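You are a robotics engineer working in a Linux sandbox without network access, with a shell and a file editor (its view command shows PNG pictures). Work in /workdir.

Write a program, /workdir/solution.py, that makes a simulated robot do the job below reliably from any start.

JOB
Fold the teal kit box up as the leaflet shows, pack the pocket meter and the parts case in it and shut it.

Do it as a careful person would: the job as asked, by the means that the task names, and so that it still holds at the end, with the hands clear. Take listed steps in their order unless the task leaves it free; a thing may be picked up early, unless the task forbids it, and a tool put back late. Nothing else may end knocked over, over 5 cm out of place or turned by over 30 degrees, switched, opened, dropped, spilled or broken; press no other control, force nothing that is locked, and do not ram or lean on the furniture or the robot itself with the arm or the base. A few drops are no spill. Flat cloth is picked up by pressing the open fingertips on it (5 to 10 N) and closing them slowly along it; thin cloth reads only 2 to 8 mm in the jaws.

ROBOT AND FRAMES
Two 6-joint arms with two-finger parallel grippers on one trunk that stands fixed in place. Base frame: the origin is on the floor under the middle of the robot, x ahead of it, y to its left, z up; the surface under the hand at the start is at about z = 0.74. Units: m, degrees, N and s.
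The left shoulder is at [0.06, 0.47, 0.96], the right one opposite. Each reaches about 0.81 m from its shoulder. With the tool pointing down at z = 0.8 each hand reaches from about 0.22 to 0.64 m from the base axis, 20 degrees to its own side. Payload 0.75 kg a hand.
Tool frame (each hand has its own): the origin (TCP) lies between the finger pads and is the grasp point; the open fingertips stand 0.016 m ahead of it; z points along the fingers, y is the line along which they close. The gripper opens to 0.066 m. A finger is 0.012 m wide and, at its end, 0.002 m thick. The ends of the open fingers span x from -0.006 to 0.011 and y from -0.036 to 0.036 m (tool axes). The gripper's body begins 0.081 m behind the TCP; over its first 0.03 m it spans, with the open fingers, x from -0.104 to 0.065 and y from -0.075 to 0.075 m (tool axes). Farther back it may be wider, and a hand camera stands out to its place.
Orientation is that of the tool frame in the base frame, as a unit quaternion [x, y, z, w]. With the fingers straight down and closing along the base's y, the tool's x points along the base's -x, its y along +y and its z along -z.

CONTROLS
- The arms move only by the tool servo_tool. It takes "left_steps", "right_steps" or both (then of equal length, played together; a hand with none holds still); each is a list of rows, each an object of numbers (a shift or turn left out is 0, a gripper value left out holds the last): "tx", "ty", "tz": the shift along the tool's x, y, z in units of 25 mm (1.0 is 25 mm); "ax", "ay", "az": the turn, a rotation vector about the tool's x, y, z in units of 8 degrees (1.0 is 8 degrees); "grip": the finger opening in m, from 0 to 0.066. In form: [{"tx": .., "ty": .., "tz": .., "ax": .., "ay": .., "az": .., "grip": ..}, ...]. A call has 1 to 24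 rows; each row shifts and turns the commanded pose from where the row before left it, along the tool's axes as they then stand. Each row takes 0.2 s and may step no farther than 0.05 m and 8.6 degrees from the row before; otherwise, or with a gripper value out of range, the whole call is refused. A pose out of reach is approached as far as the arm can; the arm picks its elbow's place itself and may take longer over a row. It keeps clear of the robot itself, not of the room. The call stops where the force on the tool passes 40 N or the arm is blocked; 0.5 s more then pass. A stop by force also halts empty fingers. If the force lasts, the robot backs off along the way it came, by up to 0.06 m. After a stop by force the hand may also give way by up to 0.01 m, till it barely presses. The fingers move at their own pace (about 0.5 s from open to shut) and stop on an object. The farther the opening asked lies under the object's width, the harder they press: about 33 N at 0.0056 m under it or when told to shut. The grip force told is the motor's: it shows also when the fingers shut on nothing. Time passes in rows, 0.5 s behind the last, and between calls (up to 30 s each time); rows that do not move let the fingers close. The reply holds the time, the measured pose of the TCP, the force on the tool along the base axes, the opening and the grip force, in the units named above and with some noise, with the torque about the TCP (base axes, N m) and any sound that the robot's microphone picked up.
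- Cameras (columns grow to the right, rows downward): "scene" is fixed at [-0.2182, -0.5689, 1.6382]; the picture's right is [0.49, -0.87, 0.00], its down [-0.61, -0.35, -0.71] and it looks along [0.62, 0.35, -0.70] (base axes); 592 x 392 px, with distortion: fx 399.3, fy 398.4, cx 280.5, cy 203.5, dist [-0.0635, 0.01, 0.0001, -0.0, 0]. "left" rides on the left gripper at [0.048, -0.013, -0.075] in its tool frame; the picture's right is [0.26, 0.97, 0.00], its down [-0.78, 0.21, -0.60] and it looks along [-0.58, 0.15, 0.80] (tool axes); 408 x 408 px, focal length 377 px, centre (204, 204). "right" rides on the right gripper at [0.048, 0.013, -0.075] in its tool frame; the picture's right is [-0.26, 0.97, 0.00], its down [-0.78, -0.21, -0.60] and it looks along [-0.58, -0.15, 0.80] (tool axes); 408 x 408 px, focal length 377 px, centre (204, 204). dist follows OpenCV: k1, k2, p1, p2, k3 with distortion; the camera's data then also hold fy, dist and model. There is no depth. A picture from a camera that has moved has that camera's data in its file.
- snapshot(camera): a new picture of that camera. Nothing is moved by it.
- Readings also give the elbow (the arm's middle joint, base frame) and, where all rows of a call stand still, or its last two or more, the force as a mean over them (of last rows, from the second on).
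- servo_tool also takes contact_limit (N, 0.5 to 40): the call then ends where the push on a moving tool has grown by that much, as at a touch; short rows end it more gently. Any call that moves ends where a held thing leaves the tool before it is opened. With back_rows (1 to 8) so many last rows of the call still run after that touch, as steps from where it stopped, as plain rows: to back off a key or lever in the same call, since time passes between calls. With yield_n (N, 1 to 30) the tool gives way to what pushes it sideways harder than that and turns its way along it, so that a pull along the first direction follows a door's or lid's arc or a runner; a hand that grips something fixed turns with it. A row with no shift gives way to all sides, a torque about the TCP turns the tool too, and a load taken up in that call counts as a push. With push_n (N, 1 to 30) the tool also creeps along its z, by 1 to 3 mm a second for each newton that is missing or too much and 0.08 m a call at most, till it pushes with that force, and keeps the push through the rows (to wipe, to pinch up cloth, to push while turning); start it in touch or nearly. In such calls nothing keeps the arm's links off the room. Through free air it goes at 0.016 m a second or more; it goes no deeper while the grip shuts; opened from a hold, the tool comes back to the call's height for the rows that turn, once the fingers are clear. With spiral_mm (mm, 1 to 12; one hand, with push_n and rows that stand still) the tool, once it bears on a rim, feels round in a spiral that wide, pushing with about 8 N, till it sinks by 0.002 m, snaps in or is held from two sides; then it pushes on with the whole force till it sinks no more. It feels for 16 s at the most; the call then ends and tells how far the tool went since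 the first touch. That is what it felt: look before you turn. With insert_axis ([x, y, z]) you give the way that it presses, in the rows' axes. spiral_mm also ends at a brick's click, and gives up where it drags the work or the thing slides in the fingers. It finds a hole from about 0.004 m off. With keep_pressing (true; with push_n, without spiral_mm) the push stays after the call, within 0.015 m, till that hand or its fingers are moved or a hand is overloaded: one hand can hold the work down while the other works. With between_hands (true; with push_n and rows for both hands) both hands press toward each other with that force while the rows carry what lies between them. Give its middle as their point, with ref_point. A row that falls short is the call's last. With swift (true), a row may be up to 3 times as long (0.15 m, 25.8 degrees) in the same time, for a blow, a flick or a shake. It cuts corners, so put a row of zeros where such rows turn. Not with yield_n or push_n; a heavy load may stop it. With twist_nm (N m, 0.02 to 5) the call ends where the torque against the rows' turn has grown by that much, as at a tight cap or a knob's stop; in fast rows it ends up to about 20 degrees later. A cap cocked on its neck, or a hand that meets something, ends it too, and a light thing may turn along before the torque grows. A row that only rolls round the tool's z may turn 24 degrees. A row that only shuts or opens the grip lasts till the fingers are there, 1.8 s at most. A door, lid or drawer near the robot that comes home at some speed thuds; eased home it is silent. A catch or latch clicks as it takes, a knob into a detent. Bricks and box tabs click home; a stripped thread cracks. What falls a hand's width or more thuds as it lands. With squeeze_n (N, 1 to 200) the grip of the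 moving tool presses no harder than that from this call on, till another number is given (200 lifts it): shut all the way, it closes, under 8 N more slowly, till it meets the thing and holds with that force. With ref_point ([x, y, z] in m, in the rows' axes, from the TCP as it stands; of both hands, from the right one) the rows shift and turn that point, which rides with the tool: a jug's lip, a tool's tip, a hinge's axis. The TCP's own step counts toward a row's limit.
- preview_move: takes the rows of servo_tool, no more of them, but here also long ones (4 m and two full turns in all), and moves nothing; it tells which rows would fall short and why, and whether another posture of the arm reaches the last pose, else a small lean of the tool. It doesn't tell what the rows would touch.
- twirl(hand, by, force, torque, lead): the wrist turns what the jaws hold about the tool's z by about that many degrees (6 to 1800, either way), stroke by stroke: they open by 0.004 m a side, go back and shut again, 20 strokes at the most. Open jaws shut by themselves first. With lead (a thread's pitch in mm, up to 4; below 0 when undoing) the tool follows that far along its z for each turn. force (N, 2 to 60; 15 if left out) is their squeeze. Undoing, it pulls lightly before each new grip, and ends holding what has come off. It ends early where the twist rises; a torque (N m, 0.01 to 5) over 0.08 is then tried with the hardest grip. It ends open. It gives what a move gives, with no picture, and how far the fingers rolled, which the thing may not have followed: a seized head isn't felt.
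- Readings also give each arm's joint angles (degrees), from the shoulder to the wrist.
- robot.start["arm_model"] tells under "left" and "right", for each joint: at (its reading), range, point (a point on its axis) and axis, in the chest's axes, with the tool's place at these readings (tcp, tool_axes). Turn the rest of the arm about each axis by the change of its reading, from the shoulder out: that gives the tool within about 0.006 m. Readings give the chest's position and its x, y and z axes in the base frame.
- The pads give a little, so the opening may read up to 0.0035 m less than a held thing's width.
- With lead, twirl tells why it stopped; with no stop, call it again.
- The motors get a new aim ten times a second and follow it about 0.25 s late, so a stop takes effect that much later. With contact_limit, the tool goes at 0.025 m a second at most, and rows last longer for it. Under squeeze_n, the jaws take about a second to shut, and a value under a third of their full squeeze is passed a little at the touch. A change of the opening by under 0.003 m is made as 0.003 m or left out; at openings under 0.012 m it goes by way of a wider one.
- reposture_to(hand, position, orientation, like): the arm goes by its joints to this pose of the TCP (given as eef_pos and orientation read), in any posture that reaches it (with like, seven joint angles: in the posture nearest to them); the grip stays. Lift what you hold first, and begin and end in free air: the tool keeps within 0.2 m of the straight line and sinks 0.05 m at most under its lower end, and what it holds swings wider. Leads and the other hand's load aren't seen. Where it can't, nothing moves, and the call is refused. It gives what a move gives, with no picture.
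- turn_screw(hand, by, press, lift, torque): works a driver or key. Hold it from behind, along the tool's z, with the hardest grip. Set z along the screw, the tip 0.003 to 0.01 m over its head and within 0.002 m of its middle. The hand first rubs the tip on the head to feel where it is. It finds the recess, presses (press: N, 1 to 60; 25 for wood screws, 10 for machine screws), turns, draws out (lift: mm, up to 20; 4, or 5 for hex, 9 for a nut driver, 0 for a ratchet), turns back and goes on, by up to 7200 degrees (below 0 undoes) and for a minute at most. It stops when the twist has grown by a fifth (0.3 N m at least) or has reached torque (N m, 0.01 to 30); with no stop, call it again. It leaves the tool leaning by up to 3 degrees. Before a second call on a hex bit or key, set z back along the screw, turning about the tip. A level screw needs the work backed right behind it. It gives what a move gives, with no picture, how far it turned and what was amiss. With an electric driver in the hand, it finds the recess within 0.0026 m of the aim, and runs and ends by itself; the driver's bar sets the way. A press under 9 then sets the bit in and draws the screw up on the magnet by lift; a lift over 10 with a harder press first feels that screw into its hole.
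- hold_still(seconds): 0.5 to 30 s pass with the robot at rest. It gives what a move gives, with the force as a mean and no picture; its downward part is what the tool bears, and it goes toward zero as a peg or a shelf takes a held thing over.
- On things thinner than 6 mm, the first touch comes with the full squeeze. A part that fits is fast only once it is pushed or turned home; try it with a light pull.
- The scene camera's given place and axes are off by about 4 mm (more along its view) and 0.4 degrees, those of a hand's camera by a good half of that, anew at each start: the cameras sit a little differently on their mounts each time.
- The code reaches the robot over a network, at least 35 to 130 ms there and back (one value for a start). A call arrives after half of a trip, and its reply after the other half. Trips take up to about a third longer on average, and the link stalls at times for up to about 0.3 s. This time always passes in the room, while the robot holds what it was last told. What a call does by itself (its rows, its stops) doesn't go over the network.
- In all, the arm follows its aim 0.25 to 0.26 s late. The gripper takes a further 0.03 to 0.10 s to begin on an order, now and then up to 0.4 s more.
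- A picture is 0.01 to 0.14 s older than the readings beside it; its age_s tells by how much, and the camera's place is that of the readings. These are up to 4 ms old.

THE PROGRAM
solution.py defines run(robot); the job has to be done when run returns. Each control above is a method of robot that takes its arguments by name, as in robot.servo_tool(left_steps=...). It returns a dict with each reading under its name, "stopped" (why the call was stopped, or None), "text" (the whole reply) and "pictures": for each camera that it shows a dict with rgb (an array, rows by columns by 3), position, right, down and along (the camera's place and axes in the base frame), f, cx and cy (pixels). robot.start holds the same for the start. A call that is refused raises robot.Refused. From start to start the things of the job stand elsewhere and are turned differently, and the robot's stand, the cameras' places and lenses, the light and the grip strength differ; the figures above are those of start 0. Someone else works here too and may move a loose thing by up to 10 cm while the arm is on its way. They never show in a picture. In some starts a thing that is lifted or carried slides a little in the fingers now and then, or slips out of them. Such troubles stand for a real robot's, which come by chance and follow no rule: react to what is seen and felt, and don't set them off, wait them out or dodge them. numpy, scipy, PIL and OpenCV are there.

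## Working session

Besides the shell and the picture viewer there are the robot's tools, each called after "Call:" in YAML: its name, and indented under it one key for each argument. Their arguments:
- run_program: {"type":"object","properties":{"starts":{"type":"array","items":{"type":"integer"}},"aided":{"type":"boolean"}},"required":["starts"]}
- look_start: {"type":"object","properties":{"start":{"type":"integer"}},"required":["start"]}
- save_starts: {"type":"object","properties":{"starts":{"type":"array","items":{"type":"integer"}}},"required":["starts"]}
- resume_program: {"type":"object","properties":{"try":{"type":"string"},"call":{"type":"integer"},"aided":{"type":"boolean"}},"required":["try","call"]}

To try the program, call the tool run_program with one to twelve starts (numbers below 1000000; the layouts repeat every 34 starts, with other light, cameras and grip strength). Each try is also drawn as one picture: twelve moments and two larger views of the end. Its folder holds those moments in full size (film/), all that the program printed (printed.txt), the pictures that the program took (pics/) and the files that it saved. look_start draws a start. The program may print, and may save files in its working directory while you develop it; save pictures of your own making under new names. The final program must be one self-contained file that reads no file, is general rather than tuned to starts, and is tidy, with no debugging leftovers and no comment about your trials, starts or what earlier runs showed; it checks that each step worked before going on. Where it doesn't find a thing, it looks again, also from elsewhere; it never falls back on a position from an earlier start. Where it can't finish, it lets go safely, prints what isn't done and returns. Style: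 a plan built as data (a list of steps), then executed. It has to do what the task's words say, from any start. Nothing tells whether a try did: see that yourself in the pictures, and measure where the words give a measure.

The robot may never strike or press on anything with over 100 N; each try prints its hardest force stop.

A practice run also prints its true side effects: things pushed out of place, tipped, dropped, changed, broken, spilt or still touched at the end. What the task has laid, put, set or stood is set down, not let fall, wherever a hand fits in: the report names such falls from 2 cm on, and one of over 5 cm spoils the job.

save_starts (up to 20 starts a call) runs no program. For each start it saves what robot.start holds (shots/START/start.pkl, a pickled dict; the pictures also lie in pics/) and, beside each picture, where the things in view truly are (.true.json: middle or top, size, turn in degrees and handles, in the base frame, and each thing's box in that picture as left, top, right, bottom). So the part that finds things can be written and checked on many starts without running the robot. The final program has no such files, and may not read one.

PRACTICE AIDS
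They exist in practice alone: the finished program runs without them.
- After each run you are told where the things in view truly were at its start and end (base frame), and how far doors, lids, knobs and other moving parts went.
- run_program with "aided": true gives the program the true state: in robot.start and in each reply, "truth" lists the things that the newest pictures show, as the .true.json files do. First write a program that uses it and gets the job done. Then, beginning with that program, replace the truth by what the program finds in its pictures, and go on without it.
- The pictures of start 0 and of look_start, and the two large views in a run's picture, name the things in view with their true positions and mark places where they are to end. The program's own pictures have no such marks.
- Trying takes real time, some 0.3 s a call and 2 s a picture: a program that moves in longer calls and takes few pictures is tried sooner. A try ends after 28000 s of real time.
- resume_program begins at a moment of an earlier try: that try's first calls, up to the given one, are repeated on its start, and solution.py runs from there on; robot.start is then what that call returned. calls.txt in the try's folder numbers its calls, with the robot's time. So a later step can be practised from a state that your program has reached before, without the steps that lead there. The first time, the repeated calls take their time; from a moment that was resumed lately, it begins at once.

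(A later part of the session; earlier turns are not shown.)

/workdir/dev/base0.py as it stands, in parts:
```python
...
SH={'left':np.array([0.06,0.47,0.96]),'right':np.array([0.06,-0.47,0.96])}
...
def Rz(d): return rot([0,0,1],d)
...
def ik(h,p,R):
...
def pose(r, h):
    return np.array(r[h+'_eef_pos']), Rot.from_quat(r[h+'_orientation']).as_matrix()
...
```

Call:
run_program:
  starts: [0]
  aided: true

```text
start 0: the program ran to its end; ended at 80 s after 72 calls; force stops 0; side effects: none; picture: runs/004_start0/film.png
truly, at the start (base frame, m): teal kit box middle [0.414, -0.004, 0.742], turned 169.0 degrees; pocket meter middle [0.435, 0.295, 0.748], turned 27.0 degrees; teal kit box inside top [0.413, -0.005, 0.743], turned 169.0 degrees; parts case middle [0.573, -0.283, 0.748], turned -154.0 degrees; teal kit box right front ear middle [0.326, 0.128, 0.742], turned to 0.0 degrees (shut 90.0, open 0.0); teal kit box wall top middle [0.44, 0.133, 0.742], turned to 0.0 degrees (shut 90.0, open 0.0); teal kit box inner wall middle [0.445, 0.16, 0.742], turned to 0.0 degrees (shut 90.0, open 0.0); teal kit box front wall middle [0.434, 0.106, 0.742], turned to 0.0 degrees (shut 90.0, open 0.0); teal kit box right side middle [0.304, 0.017, 0.742], turned to -0.0 degrees (shut 90.0, open 0.0); teal kit box left front ear middle [0.544, 0.086, 0.742], turned to 0.0 degrees (shut 90.0, open 0.0); teal kit box right back ear middle [0.284, -0.092, 0.742], turned to -0.0 degrees (shut 90.0, open 0.0); teal kit box left side middle [0.523, -0.025, 0.742], turned to -0.0 degrees (shut 90.0, open 0.0); parts holder middle [0.58, -0.86, 0.75], turned -90.0 degrees; teal kit box back wall middle [0.393, -0.113, 0.742], turned to -0.1 degrees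 (shut 90.0, open 0.0); orange pulley middle [0.351, 0.475, 0.762], turned 180.0 degrees; box leaflet middle [0.68, 0.042, 0.873], turned -101.0 degrees
truly, at the end (base frame, m): teal kit box middle [0.414, -0.005, 0.741], turned 170.0 degrees; pocket meter middle [0.435, 0.295, 0.748], turned 27.0 degrees; teal kit box inside top [0.414, -0.007, 0.743], turned 170.0 degrees; parts case middle [0.573, -0.283, 0.748], turned -154.0 degrees; teal kit box front wall middle [0.434, 0.104, 0.742], turned to 0.1 degrees (shut 90.0, open 0.0); teal kit box right side middle [0.305, 0.015, 0.742], turned to 0.1 degrees (shut 90.0, open 0.0); teal kit box wall top middle [0.439, 0.132, 0.742], turned to 0.0 degrees (shut 90.0, open 0.0); teal kit box right front ear middle [0.325, 0.126, 0.742], turned to 0.1 degrees (shut 90.0, open 0.0); teal kit box inner wall middle [0.444, 0.159, 0.742], turned to -0.0 degrees (shut 90.0, open 0.0); teal kit box left side middle [0.523, -0.025, 0.742], turned to 0.1 degrees (shut 90.0, open 0.0); teal kit box back wall middle [0.394, -0.114, 0.741], turned to 0.0 degrees (shut 90.0, open 0.0); teal kit box left front ear middle [0.544, 0.085, 0.742], turned to 0.1 degrees (shut 90.0, open 0.0); teal kit box right back ear middle [0.285, -0.094, 0.742], turned to 0.0 degrees (shut 90.0, open 0.0); teal kit box left back ear middle [0.503, -0.134, 0.742], turned to 0.1 degrees (shut 90.0, open 0.0); teal kit box lid middle [0.374, -0.219, 0.741], turned to -0.0 degrees (shut 90.0, open 0.0); teal kit box right lid wing middle [0.275, -0.203, 0.742], turned to 0.0 degrees (shut 90.0, open 0.0)
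truly, parts that move: teal kit box right front ear turns from 90 (shut) to 0 (open) degrees: 0 at the start, 0 to 0.1 on the way, 0.1 at the end; teal kit box wall top turns from 90 (shut) to 0 (open) degrees: 0 at the start, 0 to 0 on the way, 0 at the end; teal kit box inner wall turns from 90 (shut) to 0 (open) degrees: 0 at the start, 0 to 0 on the way, -0 at the end; teal kit box front wall turns from 90 (shut) to 0 (open) degrees: 0 at the start, 0 to 0.1 on the way, 0.1 at the end; teal kit box right side turns from 90 (shut) to 0 (open) degrees: -0 at the start, -0 to 0.1 on the way, 0.1 at the end; teal kit box left front ear turns from 90 (shut) to 0 (open) degrees: 0 at the start, 0 to 0.1 on the way, 0.1 at the end; teal kit box right back ear turns from 90 (shut) to 0 (open) degrees: -0 at the start, -0 to -0 on the way, 0 at the end; teal kit box left side turns from 90 (shut) to 0 (open) degrees: -0 at the start, -0 to 0.1 on the way, 0.1 at the end
 []
#63 0.75 left t=71.3 tip [0.4035 0.0177 0.7458] err [ 3.5 -2.3 -4.2] [-0.2 -0.   0.1] F [10.6, -11.0, -2.2] w 0.0 []
#64 0.755 left t=72.0 tip [0.4015 0.0199 0.7457] err [ 1.6 -0.2 -9.2] [0.3 0.3 0. ] F [10.0, -12.5, -5.8] w 0.0 []
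#65 0.76 left t=72.8 tip [0.3999 0.0222 0.7459] err [  0.1   1.9 -14. ] [1.  0.8 0.1] F [10.2, -11.7, -8.3] w 0.0 []
#66 0.78 left t=73.5 tip [0.3985 0.0234 0.762 ] err [ -1.2   3.1 -17.8] [1.2 1.1 0. ] F [5.3, -8.0, -8.4] w 0.0 []
     box [0.414, -0.005, 0.741] 170.0 0 {}
t: 74.6
left_eef_pos: [0.3951, 0.0272, 0.7787]
left_orientation: [0.436, 0.877, -0.093, 0.181]
left_contact_force: [0.9, -2.1, 0.7]
left_torque: [-0.04, -0.11, -0.03]
left_gripper_width: 0.0
left_grip_force: 25.4
left_joint angles: [52.8, 40.7, 0.0, 87.8, 0.7, 28.1, -0.7]
left_elbow: [0.206, 0.2779, 1.1491]
right_eef_pos: [0.2981, -0.3994, 1.0504]
right_orientation: [-0.13, 0.992, -0.008, 0.002]
right_contact_force: [-3.6, -1.8, -3.9]
right_torque: [0.12, -0.36, 0.01]
right_gripper_width: 0.0659
right_grip_force: 0.1
right_joint angles: [17.2, -21.0, 0.0, 113.2, -0.9, 87.8, 2.3]
right_elbow: [0.01, -0.485, 1.261]
left joints allow a turn about the tool's z of: [170.0, -170.0]
chest position: [0.0001, -0.0, 0.9599]
chest axes: [[1.0, 0.0, 0.0], [0.0, 1.0, 0.0], [0.0, 0.0, 1.0]]
stopped in row 1 (left hand): the force on the tool changed by as much as was asked; the commanded pose now lies on the row's line, as far along as the tool got
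[0.3933, 0.0298, 0.7761] [7.2, -10.4, -5.5]
[0.391, 0.0326, 0.7736] [10.4, -13.5, -8.2]
[0.3894, 0.0347, 0.7784] [9.4, -13.8, -8.6]
t: 79.5
left_eef_pos: [0.3979, 0.024, 0.7656]
left_orientation: [0.436, 0.877, -0.092, 0.18]
left_contact_force: [-9.4, 10.8, 5.1]
left_mean force: [-6.45, 7.44, 2.03]
left_torque: [0.31, 0.2, -0.03]
left_gripper_width: 0.0
left_grip_force: 25.8
left_joint angles: [52.7, 43.0, 0.0, 86.2, 0.7, 27.5, -0.7]
left_elbow: [0.21, 0.2718, 1.1391]
right_eef_pos: [0.2982, -0.3994, 1.0507]
right_orientation: [-0.13, 0.991, -0.008, 0.002]
right_contact_force: [-2.3, -0.4, -1.9]
right_mean force: [-3.02, -1.22, -2.55]
right_torque: [0.11, -0.24, -0.02]
right_gripper_width: 0.0659
right_grip_force: 0.1
right_joint angles: [17.2, -21.0, 0.0, 113.1, -0.9, 87.8, 2.3]
right_elbow: [0.0111, -0.485, 1.2611]
left joints allow a turn about the tool's z of: [170.0, -170.0]
chest position: [0.0001, -0.0, 0.9599]
chest axes: [[1.0, 0.0, 0.0], [0.0, 1.0, 0.0], [0.0, 0.0, 1.0]]
[0.3918, 0.0317, 0.7702] [8.8, -12.1, -8.6]
```

```bash
cd /workdir; head -75 runs/004_start0/printed.txt | cut -c1-170
python3 -c "
import cv2, numpy as np, glob
fs=sorted(glob.glob('runs/004_start0/pics/*.png'))[3:]
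print(len(fs))
ims=[cv2.imread(f) for f in fs]
cv2.imwrite('view/a.png', np.vstack([np.hstack((ims[:15]+[ims[0]*0])[i*4:i*4+4]) for i in range(4)]))
cv2.imwrite('view/b.png', np.vstack([np.hstack(ims[15:][i::2]) for i in range(2)]))
"
```

```text
[50.4401  8.5244  0.     78.9921 -0.0275 93.0557 50.3242] [50.4, 8.6, 0.0, 78.9, 0.0, 93.1, 50.3]
[-42.7572   2.3648   0.      86.1077   0.0826  93.6324 -42.7535] [-42.7, 2.5, 0.0, 86.0, 0.0, 93.7, -42.7]
#2  left t=5.1 tip [0.278  0.1055 0.9674] err [-0.6  3.1  3.2] [-0.  -0.1  0.6] F [-8.4, 14.4, -3.4] w 0.0659 []
[59.1251 21.1848  0.     76.0603 -0.0081 92.6787  0.435 ] [59.1, 21.2, 0.0, 76.1, 0.0, 92.7, 0.4]
#4  left t=6.5 tip [0.3283 0.1695 0.887 ] err [ 0.1 -2.5  2.8] [-0.2 -0.2 -0.1] F [3.9, -5.9, 3.5] w 0.0659 []
[48.2577 21.0303  0.     92.2451 -0.04   76.4279  0.182 ] [48.2, 21.1, 0.0, 92.2, 0.0, 76.4, 0.0]
#6  left t=9.9 tip [0.3598 0.1187 0.8935] err [ -1.7   0.4 -10.7] [1.6 1.  0.3] F [7.2, -9.2, -2.9] w 0.0659 []
[ 49.6717  19.0761   0.      93.8054  -0.3876  58.9491 -89.3223] [49.6, 19.1, 0.0, 93.8, -0.4, 58.8, -89.4]
#8  left t=12.2 tip [0.4213 0.0456 0.9377] err [-3.9  1.6  1.6] [0.2 0.3 0.1] F [-10.9, 11.7, -0.4] w 0.0659 []
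[  49.6625   21.3297    0.       86.5712   -0.2588   42.4506 -139.4445] [49.7, 21.4, 0.0, 86.5, -0.3, 42.4, -139.5]
#10  left t=13.6 tip [0.4267 0.0713 0.8546] err [ 1.2 -2.7  8.4] [-0.4 -0.2 -0.2] F [0.6, -2.4, 5.2] w 0.0659 []
[  47.3295   25.1587    0.       98.2459    0.3818   26.1761 -140.4534] [47.3, 25.3, 0.0, 98.2, 0.4, 26.0, -140.5]
#12  left t=15.4 tip [ 0.4037 -0.0656  0.9379] err [-1.3  2.1  1. ] [ 0.1 -0.1  0.1] F [-10.8, 17.0, -3.0] w 0.0659 []
[  57.389    34.231     0.       67.2121   -0.3332   43.5238 -139.6876] [57.4, 34.3, 0.0, 67.1, -0.4, 43.5, -139.8]
#14  left t=18.6 tip [0.3619 0.1154 0.894 ] err [  0.2  -2.7 -10.2] [ 1.   0.2 -0.6] F [11.0, -12.5, -3.8] w 0.0659 []
[ 49.783   19.1222   0.      93.7354  -0.507   58.0084 -59.9893] [49.8, 19.2, 0.0, 93.6, -0.5, 58.1, -60.0]
#16  left t=23.2 tip [0.3608 0.118  0.8947] err [-0.8 -0.2 -9.5] [ 1.1  0.9 -0.4] F [4.6, -7.6, -3.3] w 0.0659 []
[49.4766 18.9171  0.     93.8512  0.0374 58.6144 79.6775] [49.5, 19.0, 0.0, 93.7, 0.1, 58.6, 79.6]
#19  right t=27.1 tip [ 0.2666 -0.2895  0.9621] err [-1.4 -7.2 -2.2] [-1.5 -0.3 -0.7] F [-8.9, -8.2, -3.4] w 0.0659 []
[ 42.0753  -5.9035   0.     113.4371  -1.1823  83.2934   1.0104] [42.1, -5.8, 0.0, 113.4, -1.1, 83.3, 0.9]
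#21  right t=28.6 tip [ 0.2873 -0.3043  0.8667] err [ 1.5 -0.9  1.7] [-0.7 -0.7  0.3] F [2.3, 2.9, 5.8] w 0.0659 []
[ 36.7602   9.9852   0.     115.7621  -0.9148  74.1106   0.5892] [36.8, 10.0, 0.0, 115.7, -0.9, 74.0, 0.6]
#23  right t=30.4 tip [ 0.3288 -0.1573  0.899 ] err [-1.2 -6.8 -5. ] [-1.7 -0.1 -0.1] F [-10.2, -11.3, -0.5] w 0.0659 []
[49.9256 16.1074  0.     96.7784 -1.2496 68.4223  0.704 ] [49.9, 16.2, 0.0, 96.7, -1.1, 68.4, 0.6]
#25  right t=33.4 tip [ 0.3625 -0.2014  0.8907] err [  0.6  -2.6 -13.5] [-2.3  0.7 -0.1] F [11.3, 12.3, -0.7] w 0.0659 []
[ 42.285    9.732    0.     108.3044  -1.5665  54.0238 -88.8411] [42.3, 9.8, 0.0, 108.2, -1.6, 53.9, -88.8]
#27  right t=35.6 tip [ 0.4064 -0.1984  0.8921] err [  0.3  -2.8 -13.8] [-2.2  0.8  0. ] F [11.8, 11.1, -1.7] w 0.0659 []
[  38.6809    6.0113    0.      118.3536   -2.529    27.6429 -138.1898] [38.7, 6.1, 0.0, 118.2, -2.6, 27.6, -138.2]
#29  right t=37.5 tip [ 0.4058 -0.0494  0.9279] err [ 0.7 -5.2 -8.1] [-1.6 -0.2 -0.4] F [-10.8, -14.2, -1.9] w 0.0659 []
[  51.0623   20.0178    0.       90.3168   -1.89     40.8597 -138.7288] [51.1, 20.0, 0.0, 90.3, -2.0, 40.7, -138.8]
#31  right t=40.7 tip [ 0.3637 -0.1998  0.8908] err [  1.7  -1.1 -13.4] [-2.   0.3  0.4] F [11.3, 10.6, -4.1] w 0.0659 []
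[ 42.314    9.767    0.     108.285   -1.518   53.5201 -59.4102] [42.4, 9.9, 0.0, 108.2, -1.7, 53.5, -59.4]
#34  left t=46.1 tip [0.3997 0.0587 0.8475] err [-0.3  2.8  3. ] [0.1 0.  0.7] F [-12.0, 12.8, -0.1] w 0.0659 []
#37  left t=47.3 tip [0.3999 0.0571 0.847 ] err [-0.1  1.2  2.5] [0.1 0.  0.1] F [-7.8, 9.1, 0.5] w 0.0 []
#40  left t=50.6 tip [0.3994 0.0558 0.8472] err [-0.5  0.   2.7] [-0.1  0.3  0.3] F [-6.4, 5.9, 2.6] w 0.0 []
#43  left t=52.0 tip [0.4003 0.0565 0.8468] err [0.3 0.6 2.3] [0.2 0.  0.1] F [-5.7, 6.6, 1.8] w 0.0659 []
#47  left t=59.0 tip [0.4014 0.0215 0.783 ] err [1.5 1.5 3. ] [0.1 0.3 0. ] F [-8.9, 13.9, 2.4] w 0.0 []
#48 0.76 left t=59.7 tip [0.4013 0.0213 0.7647] err [1.4 1.2 4.8] [0.2 0.4 0. ] F [-5.6, 8.8, 5.9] w 0.0 []
#49 0.75 left t=60.5 tip [0.4011 0.022  0.7533] err [1.2 1.9 3.4] [0.3 0.3 0. ] F [-7.1, 9.5, 5.7] w 0.0 []
#50 0.745 left t=61.2 tip [0.4008 0.0217 0.7482] err [0.9 1.6 3.3] [ 0.4  0.4 -0.1] F [-8.7, 11.2, 5.7] w 0.0 []
#51 0.74 left t=62.0 tip [0.4014 0.0208 0.7462] err [1.5 0.7 6.2] [0.2 0.3 0. ] F [-8.5, 11.8, 9.2] w 0.0 []
#52 0.735 left t=63.0 tip [0.4033 0.0184 0.746 ] err [ 3.3 -1.5 11. ] [-0.3 -0.2 -0.1] F [-9.2, 13.1, 12.5] w 0.0 []
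#53 0.73 left t=63.7 tip [0.4051 0.0163 0.746 ] err [ 5.  -3.4 15.8] [-1.1 -0.7 -0. ] F [-4.7, 8.0, 14.3] w 0.0 []
#54 0.725 left t=64.5 tip [0.4063 0.0149 0.7458] err [ 6.1 -4.8 20.6] [-1.3 -0.9  0. ] F [-10.0, 14.4, 20.4] w 0.0 []
#55 0.72 left t=65.2 tip [0.4075 0.0132 0.746 ] err [ 7.2 -6.4 25.7] [-1.8 -1.4  0. ] F [-11.5, 15.8, 22.9] w 0.0 []
#56 0.72 left t=66.0 tip [0.4077 0.013  0.746 ] err [ 7.4 -6.6 25.7] [-1.8 -1.4  0. ] F [-10.6, 15.2, 22.9] w 0.0 []
#57 0.72 left t=66.7 tip [0.4077 0.0128 0.746 ] err [ 7.4 -6.8 25.7] [-1.8 -1.4  0. ] F [-10.1, 15.2, 22.8] w 0.0 []
#58 0.725 left t=67.5 tip [0.4078 0.0126 0.7461] err [ 7.5 -6.9 20.8] [-1.9 -1.3 -0. ] F [-9.6, 12.6, 17.0] w 0.0 []
#59 0.73 left t=68.2 tip [0.4077 0.0126 0.7462] err [ 7.4 -6.9 15.9] [-1.9 -1.2 -0. ] F [-3.2, 5.8, 10.2] w 0.0 []
#60 0.735 left t=69.0 tip [0.4072 0.0133 0.7461] err [ 6.9 -6.3 10.9] [-1.5 -1.1  0. ] F [1.3, -0.7, 5.9] w 0.0 []
#61 0.74 left t=69.8 tip [0.4059 0.0149 0.7461] err [ 5.7 -4.8  5.9] [-1.1 -0.7  0.1] F [4.0, -2.8, 2.7] w 0.0 []
#62 0.745 left t=70.5 tip [0.4051 0.0158 0.7461] err [ 5. -4.  1.] [-0.7 -0.4  0.1] F [8.7, -9.9, -1.6] w 0.0 []
#63 0.75 left t=71.3 tip [0.4035 0.0177 0.7458] err [ 3.5 -2.3 -4.2] [-0.2 -0.   0.1] F [10.6, -11.0, -2.2] w 0.0 []
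#64 0.755 left t=72.0 tip [0.4015 0.0199 0.7457] err [ 1.6 -0.2 -9.2] [0.3 0.3 0. ] F [10.0, -12.5, -5.8] w 0.0 []
#65 0.76 left t=72.8 tip [0.3999 0.0222 0.7459] err [  0.1   1.9 -14. ] [1.  0.8 0.1] F [10.2, -11.7, -8.3] w 0.0 []
#66 0.78 left t=73.5 tip [0.3985 0.0234 0.762 ] err [ -1.2   3.1 -17.8] [1.2 1.1 0. ] F [5.3, -8.0, -8.4] w 0.0 []
     box [0.414, -0.005, 0.741] 170.0 0 {}
t: 74.6
left_eef_pos: [0.3951, 0.0272, 0.7787]
left_orientation: [0.436, 0.877, -0.093, 0.181]
left_contact_force: [0.9, -2.1, 0.7]
left_torque: [-0.04, -0.11, -0.03]
left_gripper_width: 0.0
left_grip_force: 25.4
left_joint angles: [52.8, 40.7, 0.0, 87.8, 0.7, 28.1, -0.7]
left_elbow: [0.206, 0.2779, 1.1491]
right_eef_pos: [0.2981, -0.3994, 1.0504]
right_orientation: [-0.13, 0.992, -0.008, 0.002]
right_contact_force: [-3.6, -1.8, -3.9]
right_torque: [0.12, -0.36, 0.01]
right_gripper_width: 0.0659
right_grip_force: 0.1
right_joint angles: [17.2, -21.0, 0.0, 113.2, -0.9, 87.8, 2.3]
right_elbow: [0.01, -0.485, 1.261]
left joints allow a turn about the tool's z of: [170.0, -170.0]
23
```

View /workdir/view/a.png

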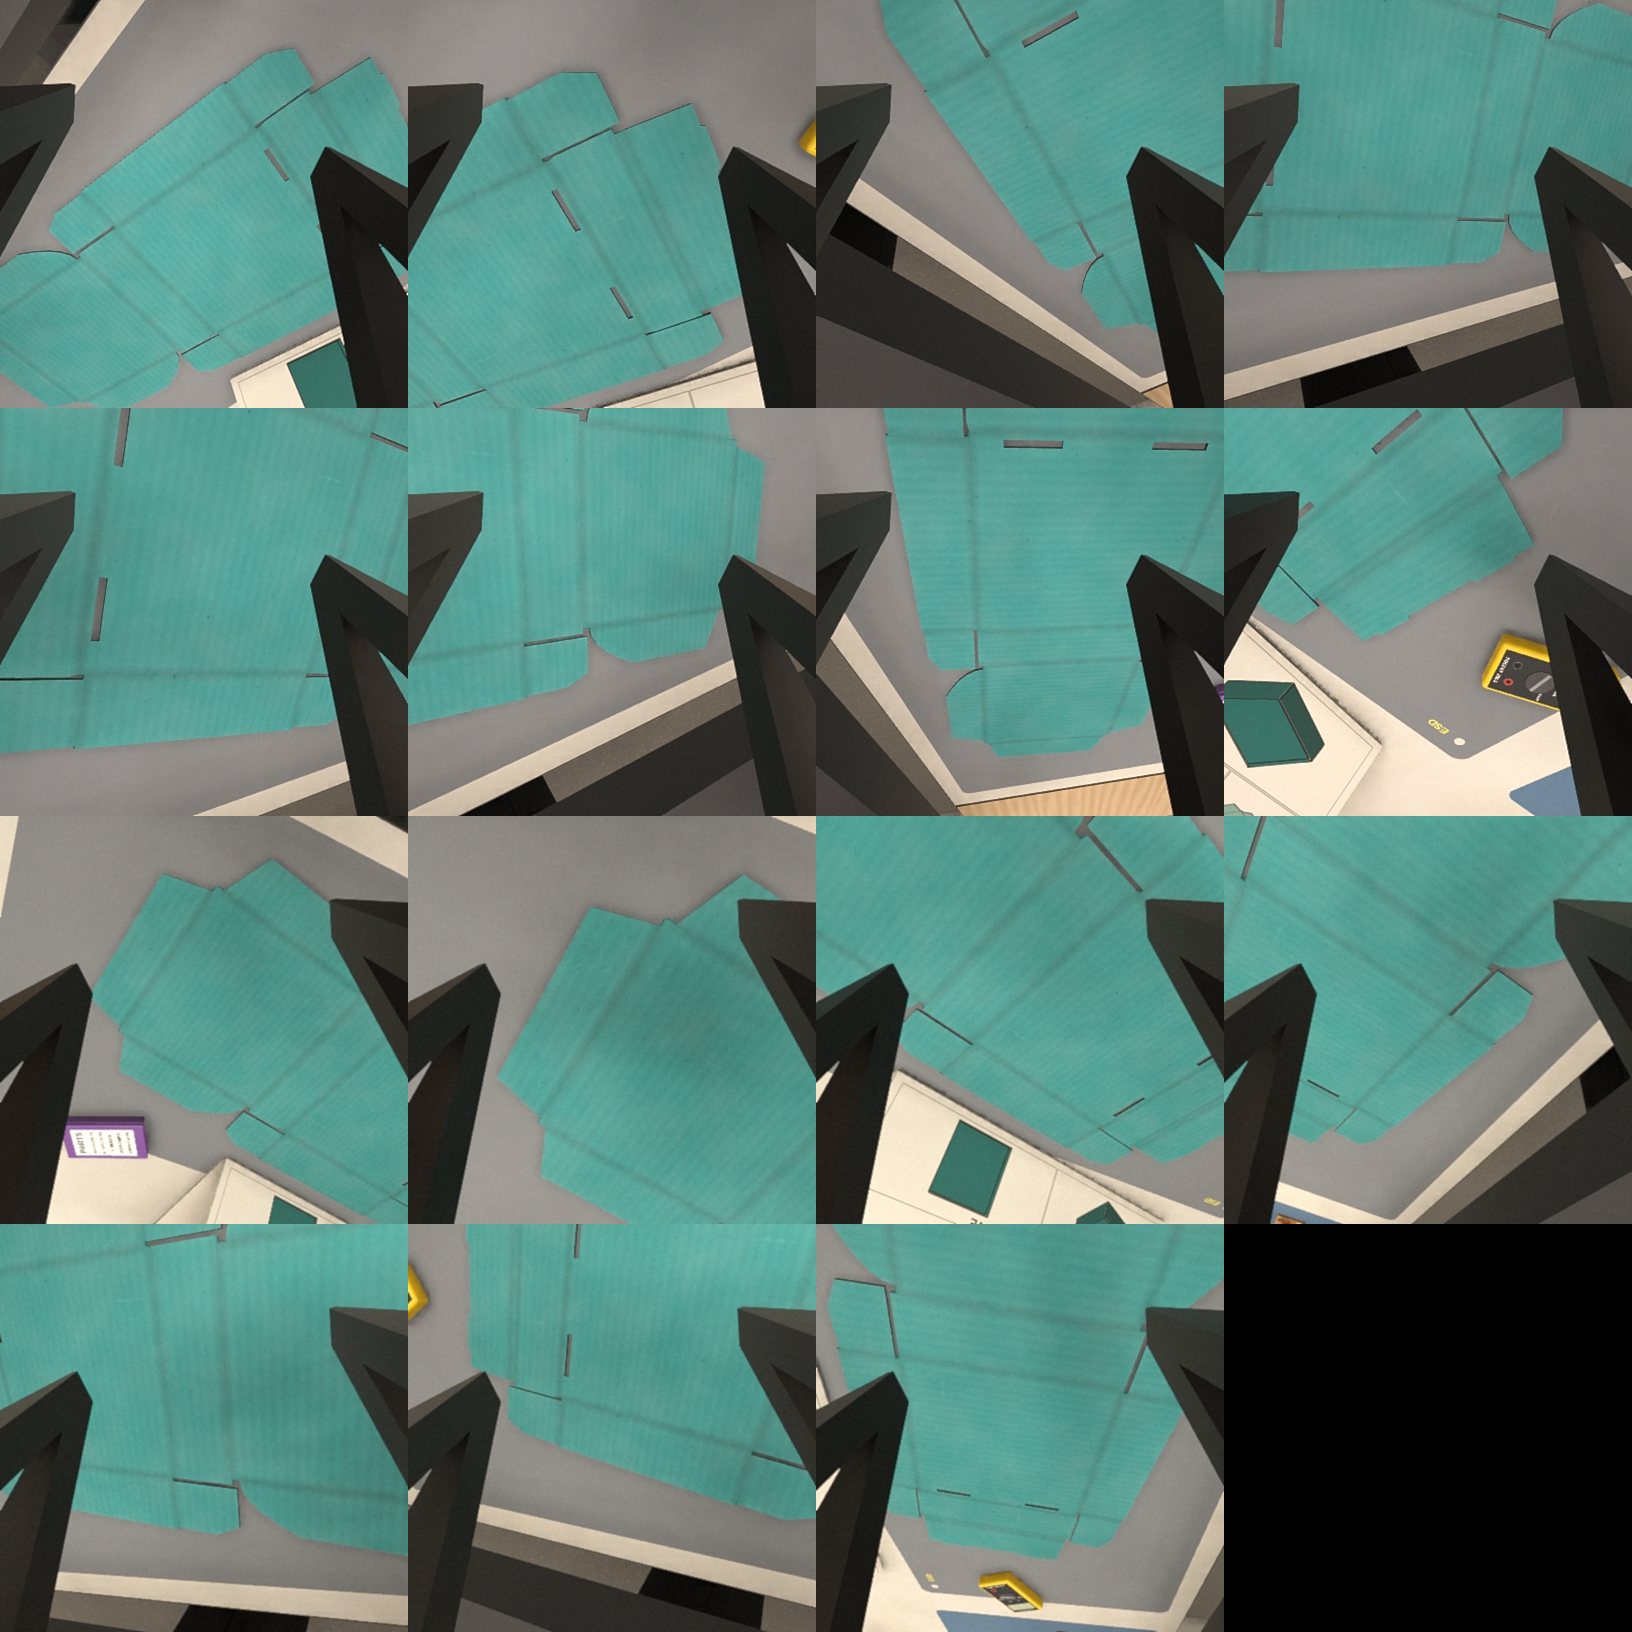

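View /workdir/view/b.png

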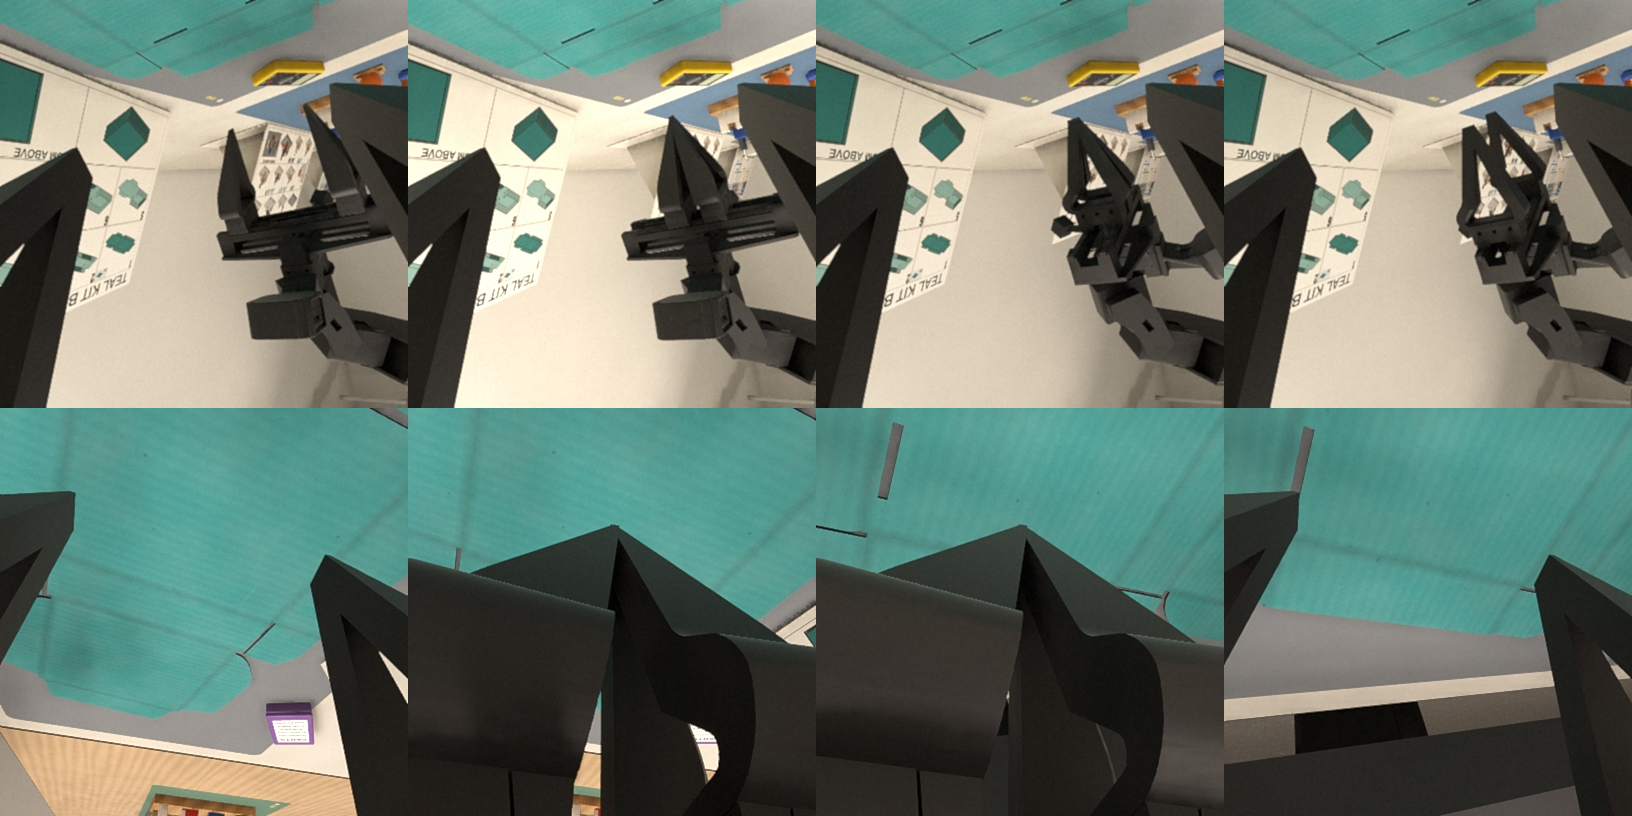

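```bash
cd /workdir; cat > dev/an1.py <<'EOF'
exec(open('/workdir/dev/base0.py').read())
log=pickle.load(open('runs/004_start0/log.pkl','rb'))
prev={h:np.array(log[0]['r'][h+'_joint angles']) for h in SH}
for e in log:
    if e['kind']!='servo': continue
    for h in e['arg'][0]:
        q=ik(h,*pose(e['r'],h)); qc=ik(h,*e['cmd'][h])
        i=[0,1,3,4,5,6]
        print(h[0],np.round((q-prev[h])[i],1),'\t',np.round((qc-q)[i],2),'\t',e['r'][h+'_contact_force'])
        prev[h]=q
c=np.array([0.414,-0.004,0.743]);B=Rz(-11)
outs=[]
for e in log:
    if e['kind']!='snap': continue
    cam=e['r']['pictures'][e['arg']]
    xs,ys=np.meshgrid(np.arange(-0.38,0.22,0.001),np.arange(0.17,-0.17,-0.001))
    P=c+ys[...,None]*B[:,0]+xs[...,None]*B[:,1]-cam['position']
    u=cam['f']*(P@cam['right'])/(P@cam['along'])+cam['cx']; v=cam['f']*(P@cam['down'])/(P@cam['along'])+cam['cy']
    o=cv2.remap(cam['rgb'][...,::-1],u.astype('f4')-.5,v.astype('f4')-.5,cv2.INTER_LINEAR)
    cv2.rectangle(o,(380-86,170-86),(380+86,170+86),(0,0,255),1)
    outs.append(o)
cv2.imwrite('view/a.png', np.vstack([np.hstack(outs[i*3:i*3+3]) for i in range(5)]))
EOF
python3 dev/an1.py
```

```text
r [ 59.1 -22.8  26.8  -0.8  -5.9  44.5] 	 [-0.14 -0.41  0.11  0.76 -0.05 -0.58] 	 [4.2, -0.3, 4.2]
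l [  8.7  12.6  -2.8  -0.   -0.4 -49.9] 	 [ 0.14  0.75 -0.55  0.01 -0.13 -0.43] 	 [-8.4, 14.4, -3.4]
l [-10.9  -0.2  16.2  -0.  -16.3  -0.3] 	 [-0.24  0.07  0.51  0.04 -0.28 -0.18] 	 [3.9, -5.9, 3.5]
l [  1.4  -2.    1.6  -0.3 -17.5 -89.5] 	 [-0.27 -1.55  0.39  0.39 -0.67 -0.68] 	 [7.2, -9.2, -2.9]
l [ -0.    2.3  -7.2   0.1 -16.5 -50.1] 	 [-0.26  0.63 -0.55  0.26 -0.43 -0.56] 	 [-10.9, 11.7, -0.4]
l [ -2.3   3.8  11.7   0.6 -16.3  -1. ] 	 [-0.04  0.57  0.78 -0.38 -0.93  0.45] 	 [0.6, -2.4, 5.2]
l [ 10.1   9.1 -31.   -0.7  17.3   0.8] 	 [-0.07  0.61 -0.89  0.33  0.31 -0.31] 	 [-10.8, 17.0, -3.0]
l [ -7.6 -15.1  26.5  -0.2  14.5  79.7] 	 [-0.38 -1.6   0.46  0.51  0.27 -0.01] 	 [11.0, -12.5, -3.8]
l [ -0.3  -0.2   0.1   0.5   0.6 139.7] 	 [-0.08 -1.39  0.35 -0.04 -0.34  0.32] 	 [4.6, -7.6, -3.3]
l [-22.6 -33.7  24.    0.5  18.5 -77.8] 	 [-0.35 -1.08  0.61 -0.51  0.37 -0.27] 	 [11.2, -6.0, 1.1]
r [25.7 14.4  0.6 -0.4 -4.5 -0.8] 	 [ 0.06  0.4  -0.99  1.18 -0.23 -1.01] 	 [-8.9, -8.2, -3.4]
r [-5.3 15.9  2.3  0.3 -9.2 -0.4] 	 [-0.29  0.18  0.17  0.91 -0.21 -0.59] 	 [2.3, 2.9, 5.8]
r [ 13.2   6.1 -19.   -0.3  -5.7   0.1] 	 [-0.08 -0.12 -0.88  1.25 -0.32 -0.7 ] 	 [-10.2, -11.3, -0.5]
r [ -7.6  -6.4  11.5  -0.3 -14.4 -89.5] 	 [-0.3  -2.04  0.17  1.57 -0.19 -1.16] 	 [11.3, 12.3, -0.7]
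r [ -3.6  -3.7  10.   -1.  -26.4 -49.3] 	 [-0.23 -1.88  0.13  2.53 -0.26 -1.81] 	 [11.8, 11.1, -1.7]
r [ 12.4  14.  -28.    0.6  13.2  -0.5] 	 [-0.05 -0.4  -0.62  1.89 -0.17 -1.27] 	 [-10.8, -14.2, -1.9]
r [ -8.7 -10.3  18.    0.4  12.7  79.3] 	 [-0.33 -2.07  0.19  1.52  0.31 -0.59] 	 [11.3, 10.6, -4.1]
r [ -6.2  -7.9  28.1 102.8 -27.3 -66.4] 	 [ 0.2  -1.08  0.39  1.46  1.16  0.15] 	 [8.8, 5.9, -2.4]
l [ 19.5  48.6 -38.   11.6 -21.1 -50.6] 	 [ 0.11  0.68 -0.57  0.26 -0.09 -0.77] 	 [-12.0, 12.8, -0.1]
l [ 0.   0.3 -0.5  0.2  0.2 -0.7] 	 [ 0.07  0.36 -0.11  0.08 -0.28 -0.1 ] 	 [-7.8, 9.1, 0.5]
l [  0.    0.1  -0.3   0.2   0.2 -89.8] 	 [ 0.03  0.22  0.15 -0.15 -0.47 -0.33] 	 [-6.4, 5.9, 2.6]
l [ 0.   0.1 -0.1 -0.4  0.  -0. ] 	 [ 0.02  0.16  0.22  0.23 -0.48 -0.29] 	 [-5.7, 6.6, 1.8]
r [ -18.7  -23.5  -22.3 -102.    60.8  128.1] 	 [-1.23  0.95 -1.19  0.78  0.69 -1.09] 	 [-9.9, -1.9, -8.4]
l [  6.1   4.    9.5 -11.5 -27.9 138.5] 	 [ 0.33  0.31  0.21 -0.66 -0.79  0.78] 	 [-8.9, 13.9, 2.4]
l [ 0.1  2.2 -0.1 -0.1 -2.   0.1] 	 [ 0.28  0.48  0.36 -0.55 -1.26  0.65] 	 [-5.6, 8.8, 5.9]
l [ 0.   1.3  0.1 -0.2 -1.4  0.2] 	 [ 0.27  0.41  0.18 -0.33 -1.06  0.47] 	 [-7.1, 9.5, 5.7]
l [ 0.   0.7 -0.2  0.2 -0.4 -0.2] 	 [ 0.24  0.37  0.29 -0.48 -1.23  0.69] 	 [-8.7, 11.2, 5.7]
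l [ 0.   0.3 -0.1 -0.1 -0.5  0.2] 	 [ 0.23  0.66  0.32 -0.43 -1.3   0.52] 	 [-8.5, 11.8, 9.2]
l [-0.   0.3 -0.3 -0.  -0.6 -0.1] 	 [ 0.23  1.04  0.49 -0.38 -1.21  0.59] 	 [-9.2, 13.1, 12.5]
l [-0.   0.1  0.1  0.2 -1.2 -0.1] 	 [ 0.27  1.55  0.29 -0.56 -0.58  0.73] 	 [-4.7, 8.0, 14.3]
l [ 0.   0.2 -0.2 -0.2 -0.4  0.2] 	 [ 0.25  2.02  0.36 -0.38 -0.74  0.51] 	 [-10.0, 14.4, 20.4]
l [ 0.   0.1 -0.  -0.1 -0.7  0.1] 	 [ 0.22  2.58  0.24 -0.27 -0.55  0.44] 	 [-11.5, 15.8, 22.9]
l [-0.   0.  -0.1  0.   0.  -0. ] 	 [ 0.23  2.53  0.32 -0.27 -0.59  0.45] 	 [-10.6, 15.2, 22.9]
l [ 0.  0. -0. -0.  0.  0.] 	 [ 0.21  2.51  0.37 -0.25 -0.62  0.42] 	 [-10.1, 15.2, 22.8]
l [-0.  -0.   0.   0.3 -0.  -0.3] 	 [ 0.26  1.85  0.5  -0.58 -0.04  0.74] 	 [-9.6, 12.6, 17.0]
l [-0.   0.  -0.1  0.1  0.2 -0.1] 	 [ 0.27  1.19  0.69 -0.73  0.33  0.87] 	 [-3.2, 5.8, 10.2]
l [ 0.1 -0.  -0.1 -0.4  0.4  0.4] 	 [ 0.22  0.57  0.85 -0.35  0.47  0.45] 	 [1.3, -0.7, 5.9]
l [-0.  -0.1  0.   0.1  0.7 -0. ] 	 [ 0.23  0.04  0.93 -0.44  0.3   0.48] 	 [4.0, -2.8, 2.7]
l [ 0.  -0.1 -0.1 -0.2  0.5  0.3] 	 [ 0.19 -0.54  1.07 -0.23  0.32  0.22] 	 [8.7, -9.9, -1.6]
l [-0.  -0.1  0.1  0.1  0.7 -0.2] 	 [ 0.2  -1.04  1.04 -0.38  0.22  0.4 ] 	 [10.6, -11.0, -2.2]
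l [ 0.  -0.2  0.2 -0.2  0.7  0.1] 	 [ 0.15 -1.44  0.86 -0.22  0.11  0.27] 	 [10.0, -12.5, -5.8]
l [-0.  -0.2  0.  -0.   0.9  0.1] 	 [ 0.15 -1.88  0.83 -0.19 -0.2   0.19] 	 [10.2, -11.7, -8.3]
l [ 0.  -2.1  0.2  0.1  2.3 -0.1] 	 [ 0.14 -2.13  0.52 -0.29 -0.01  0.31] 	 [5.3, -8.0, -8.4]
```

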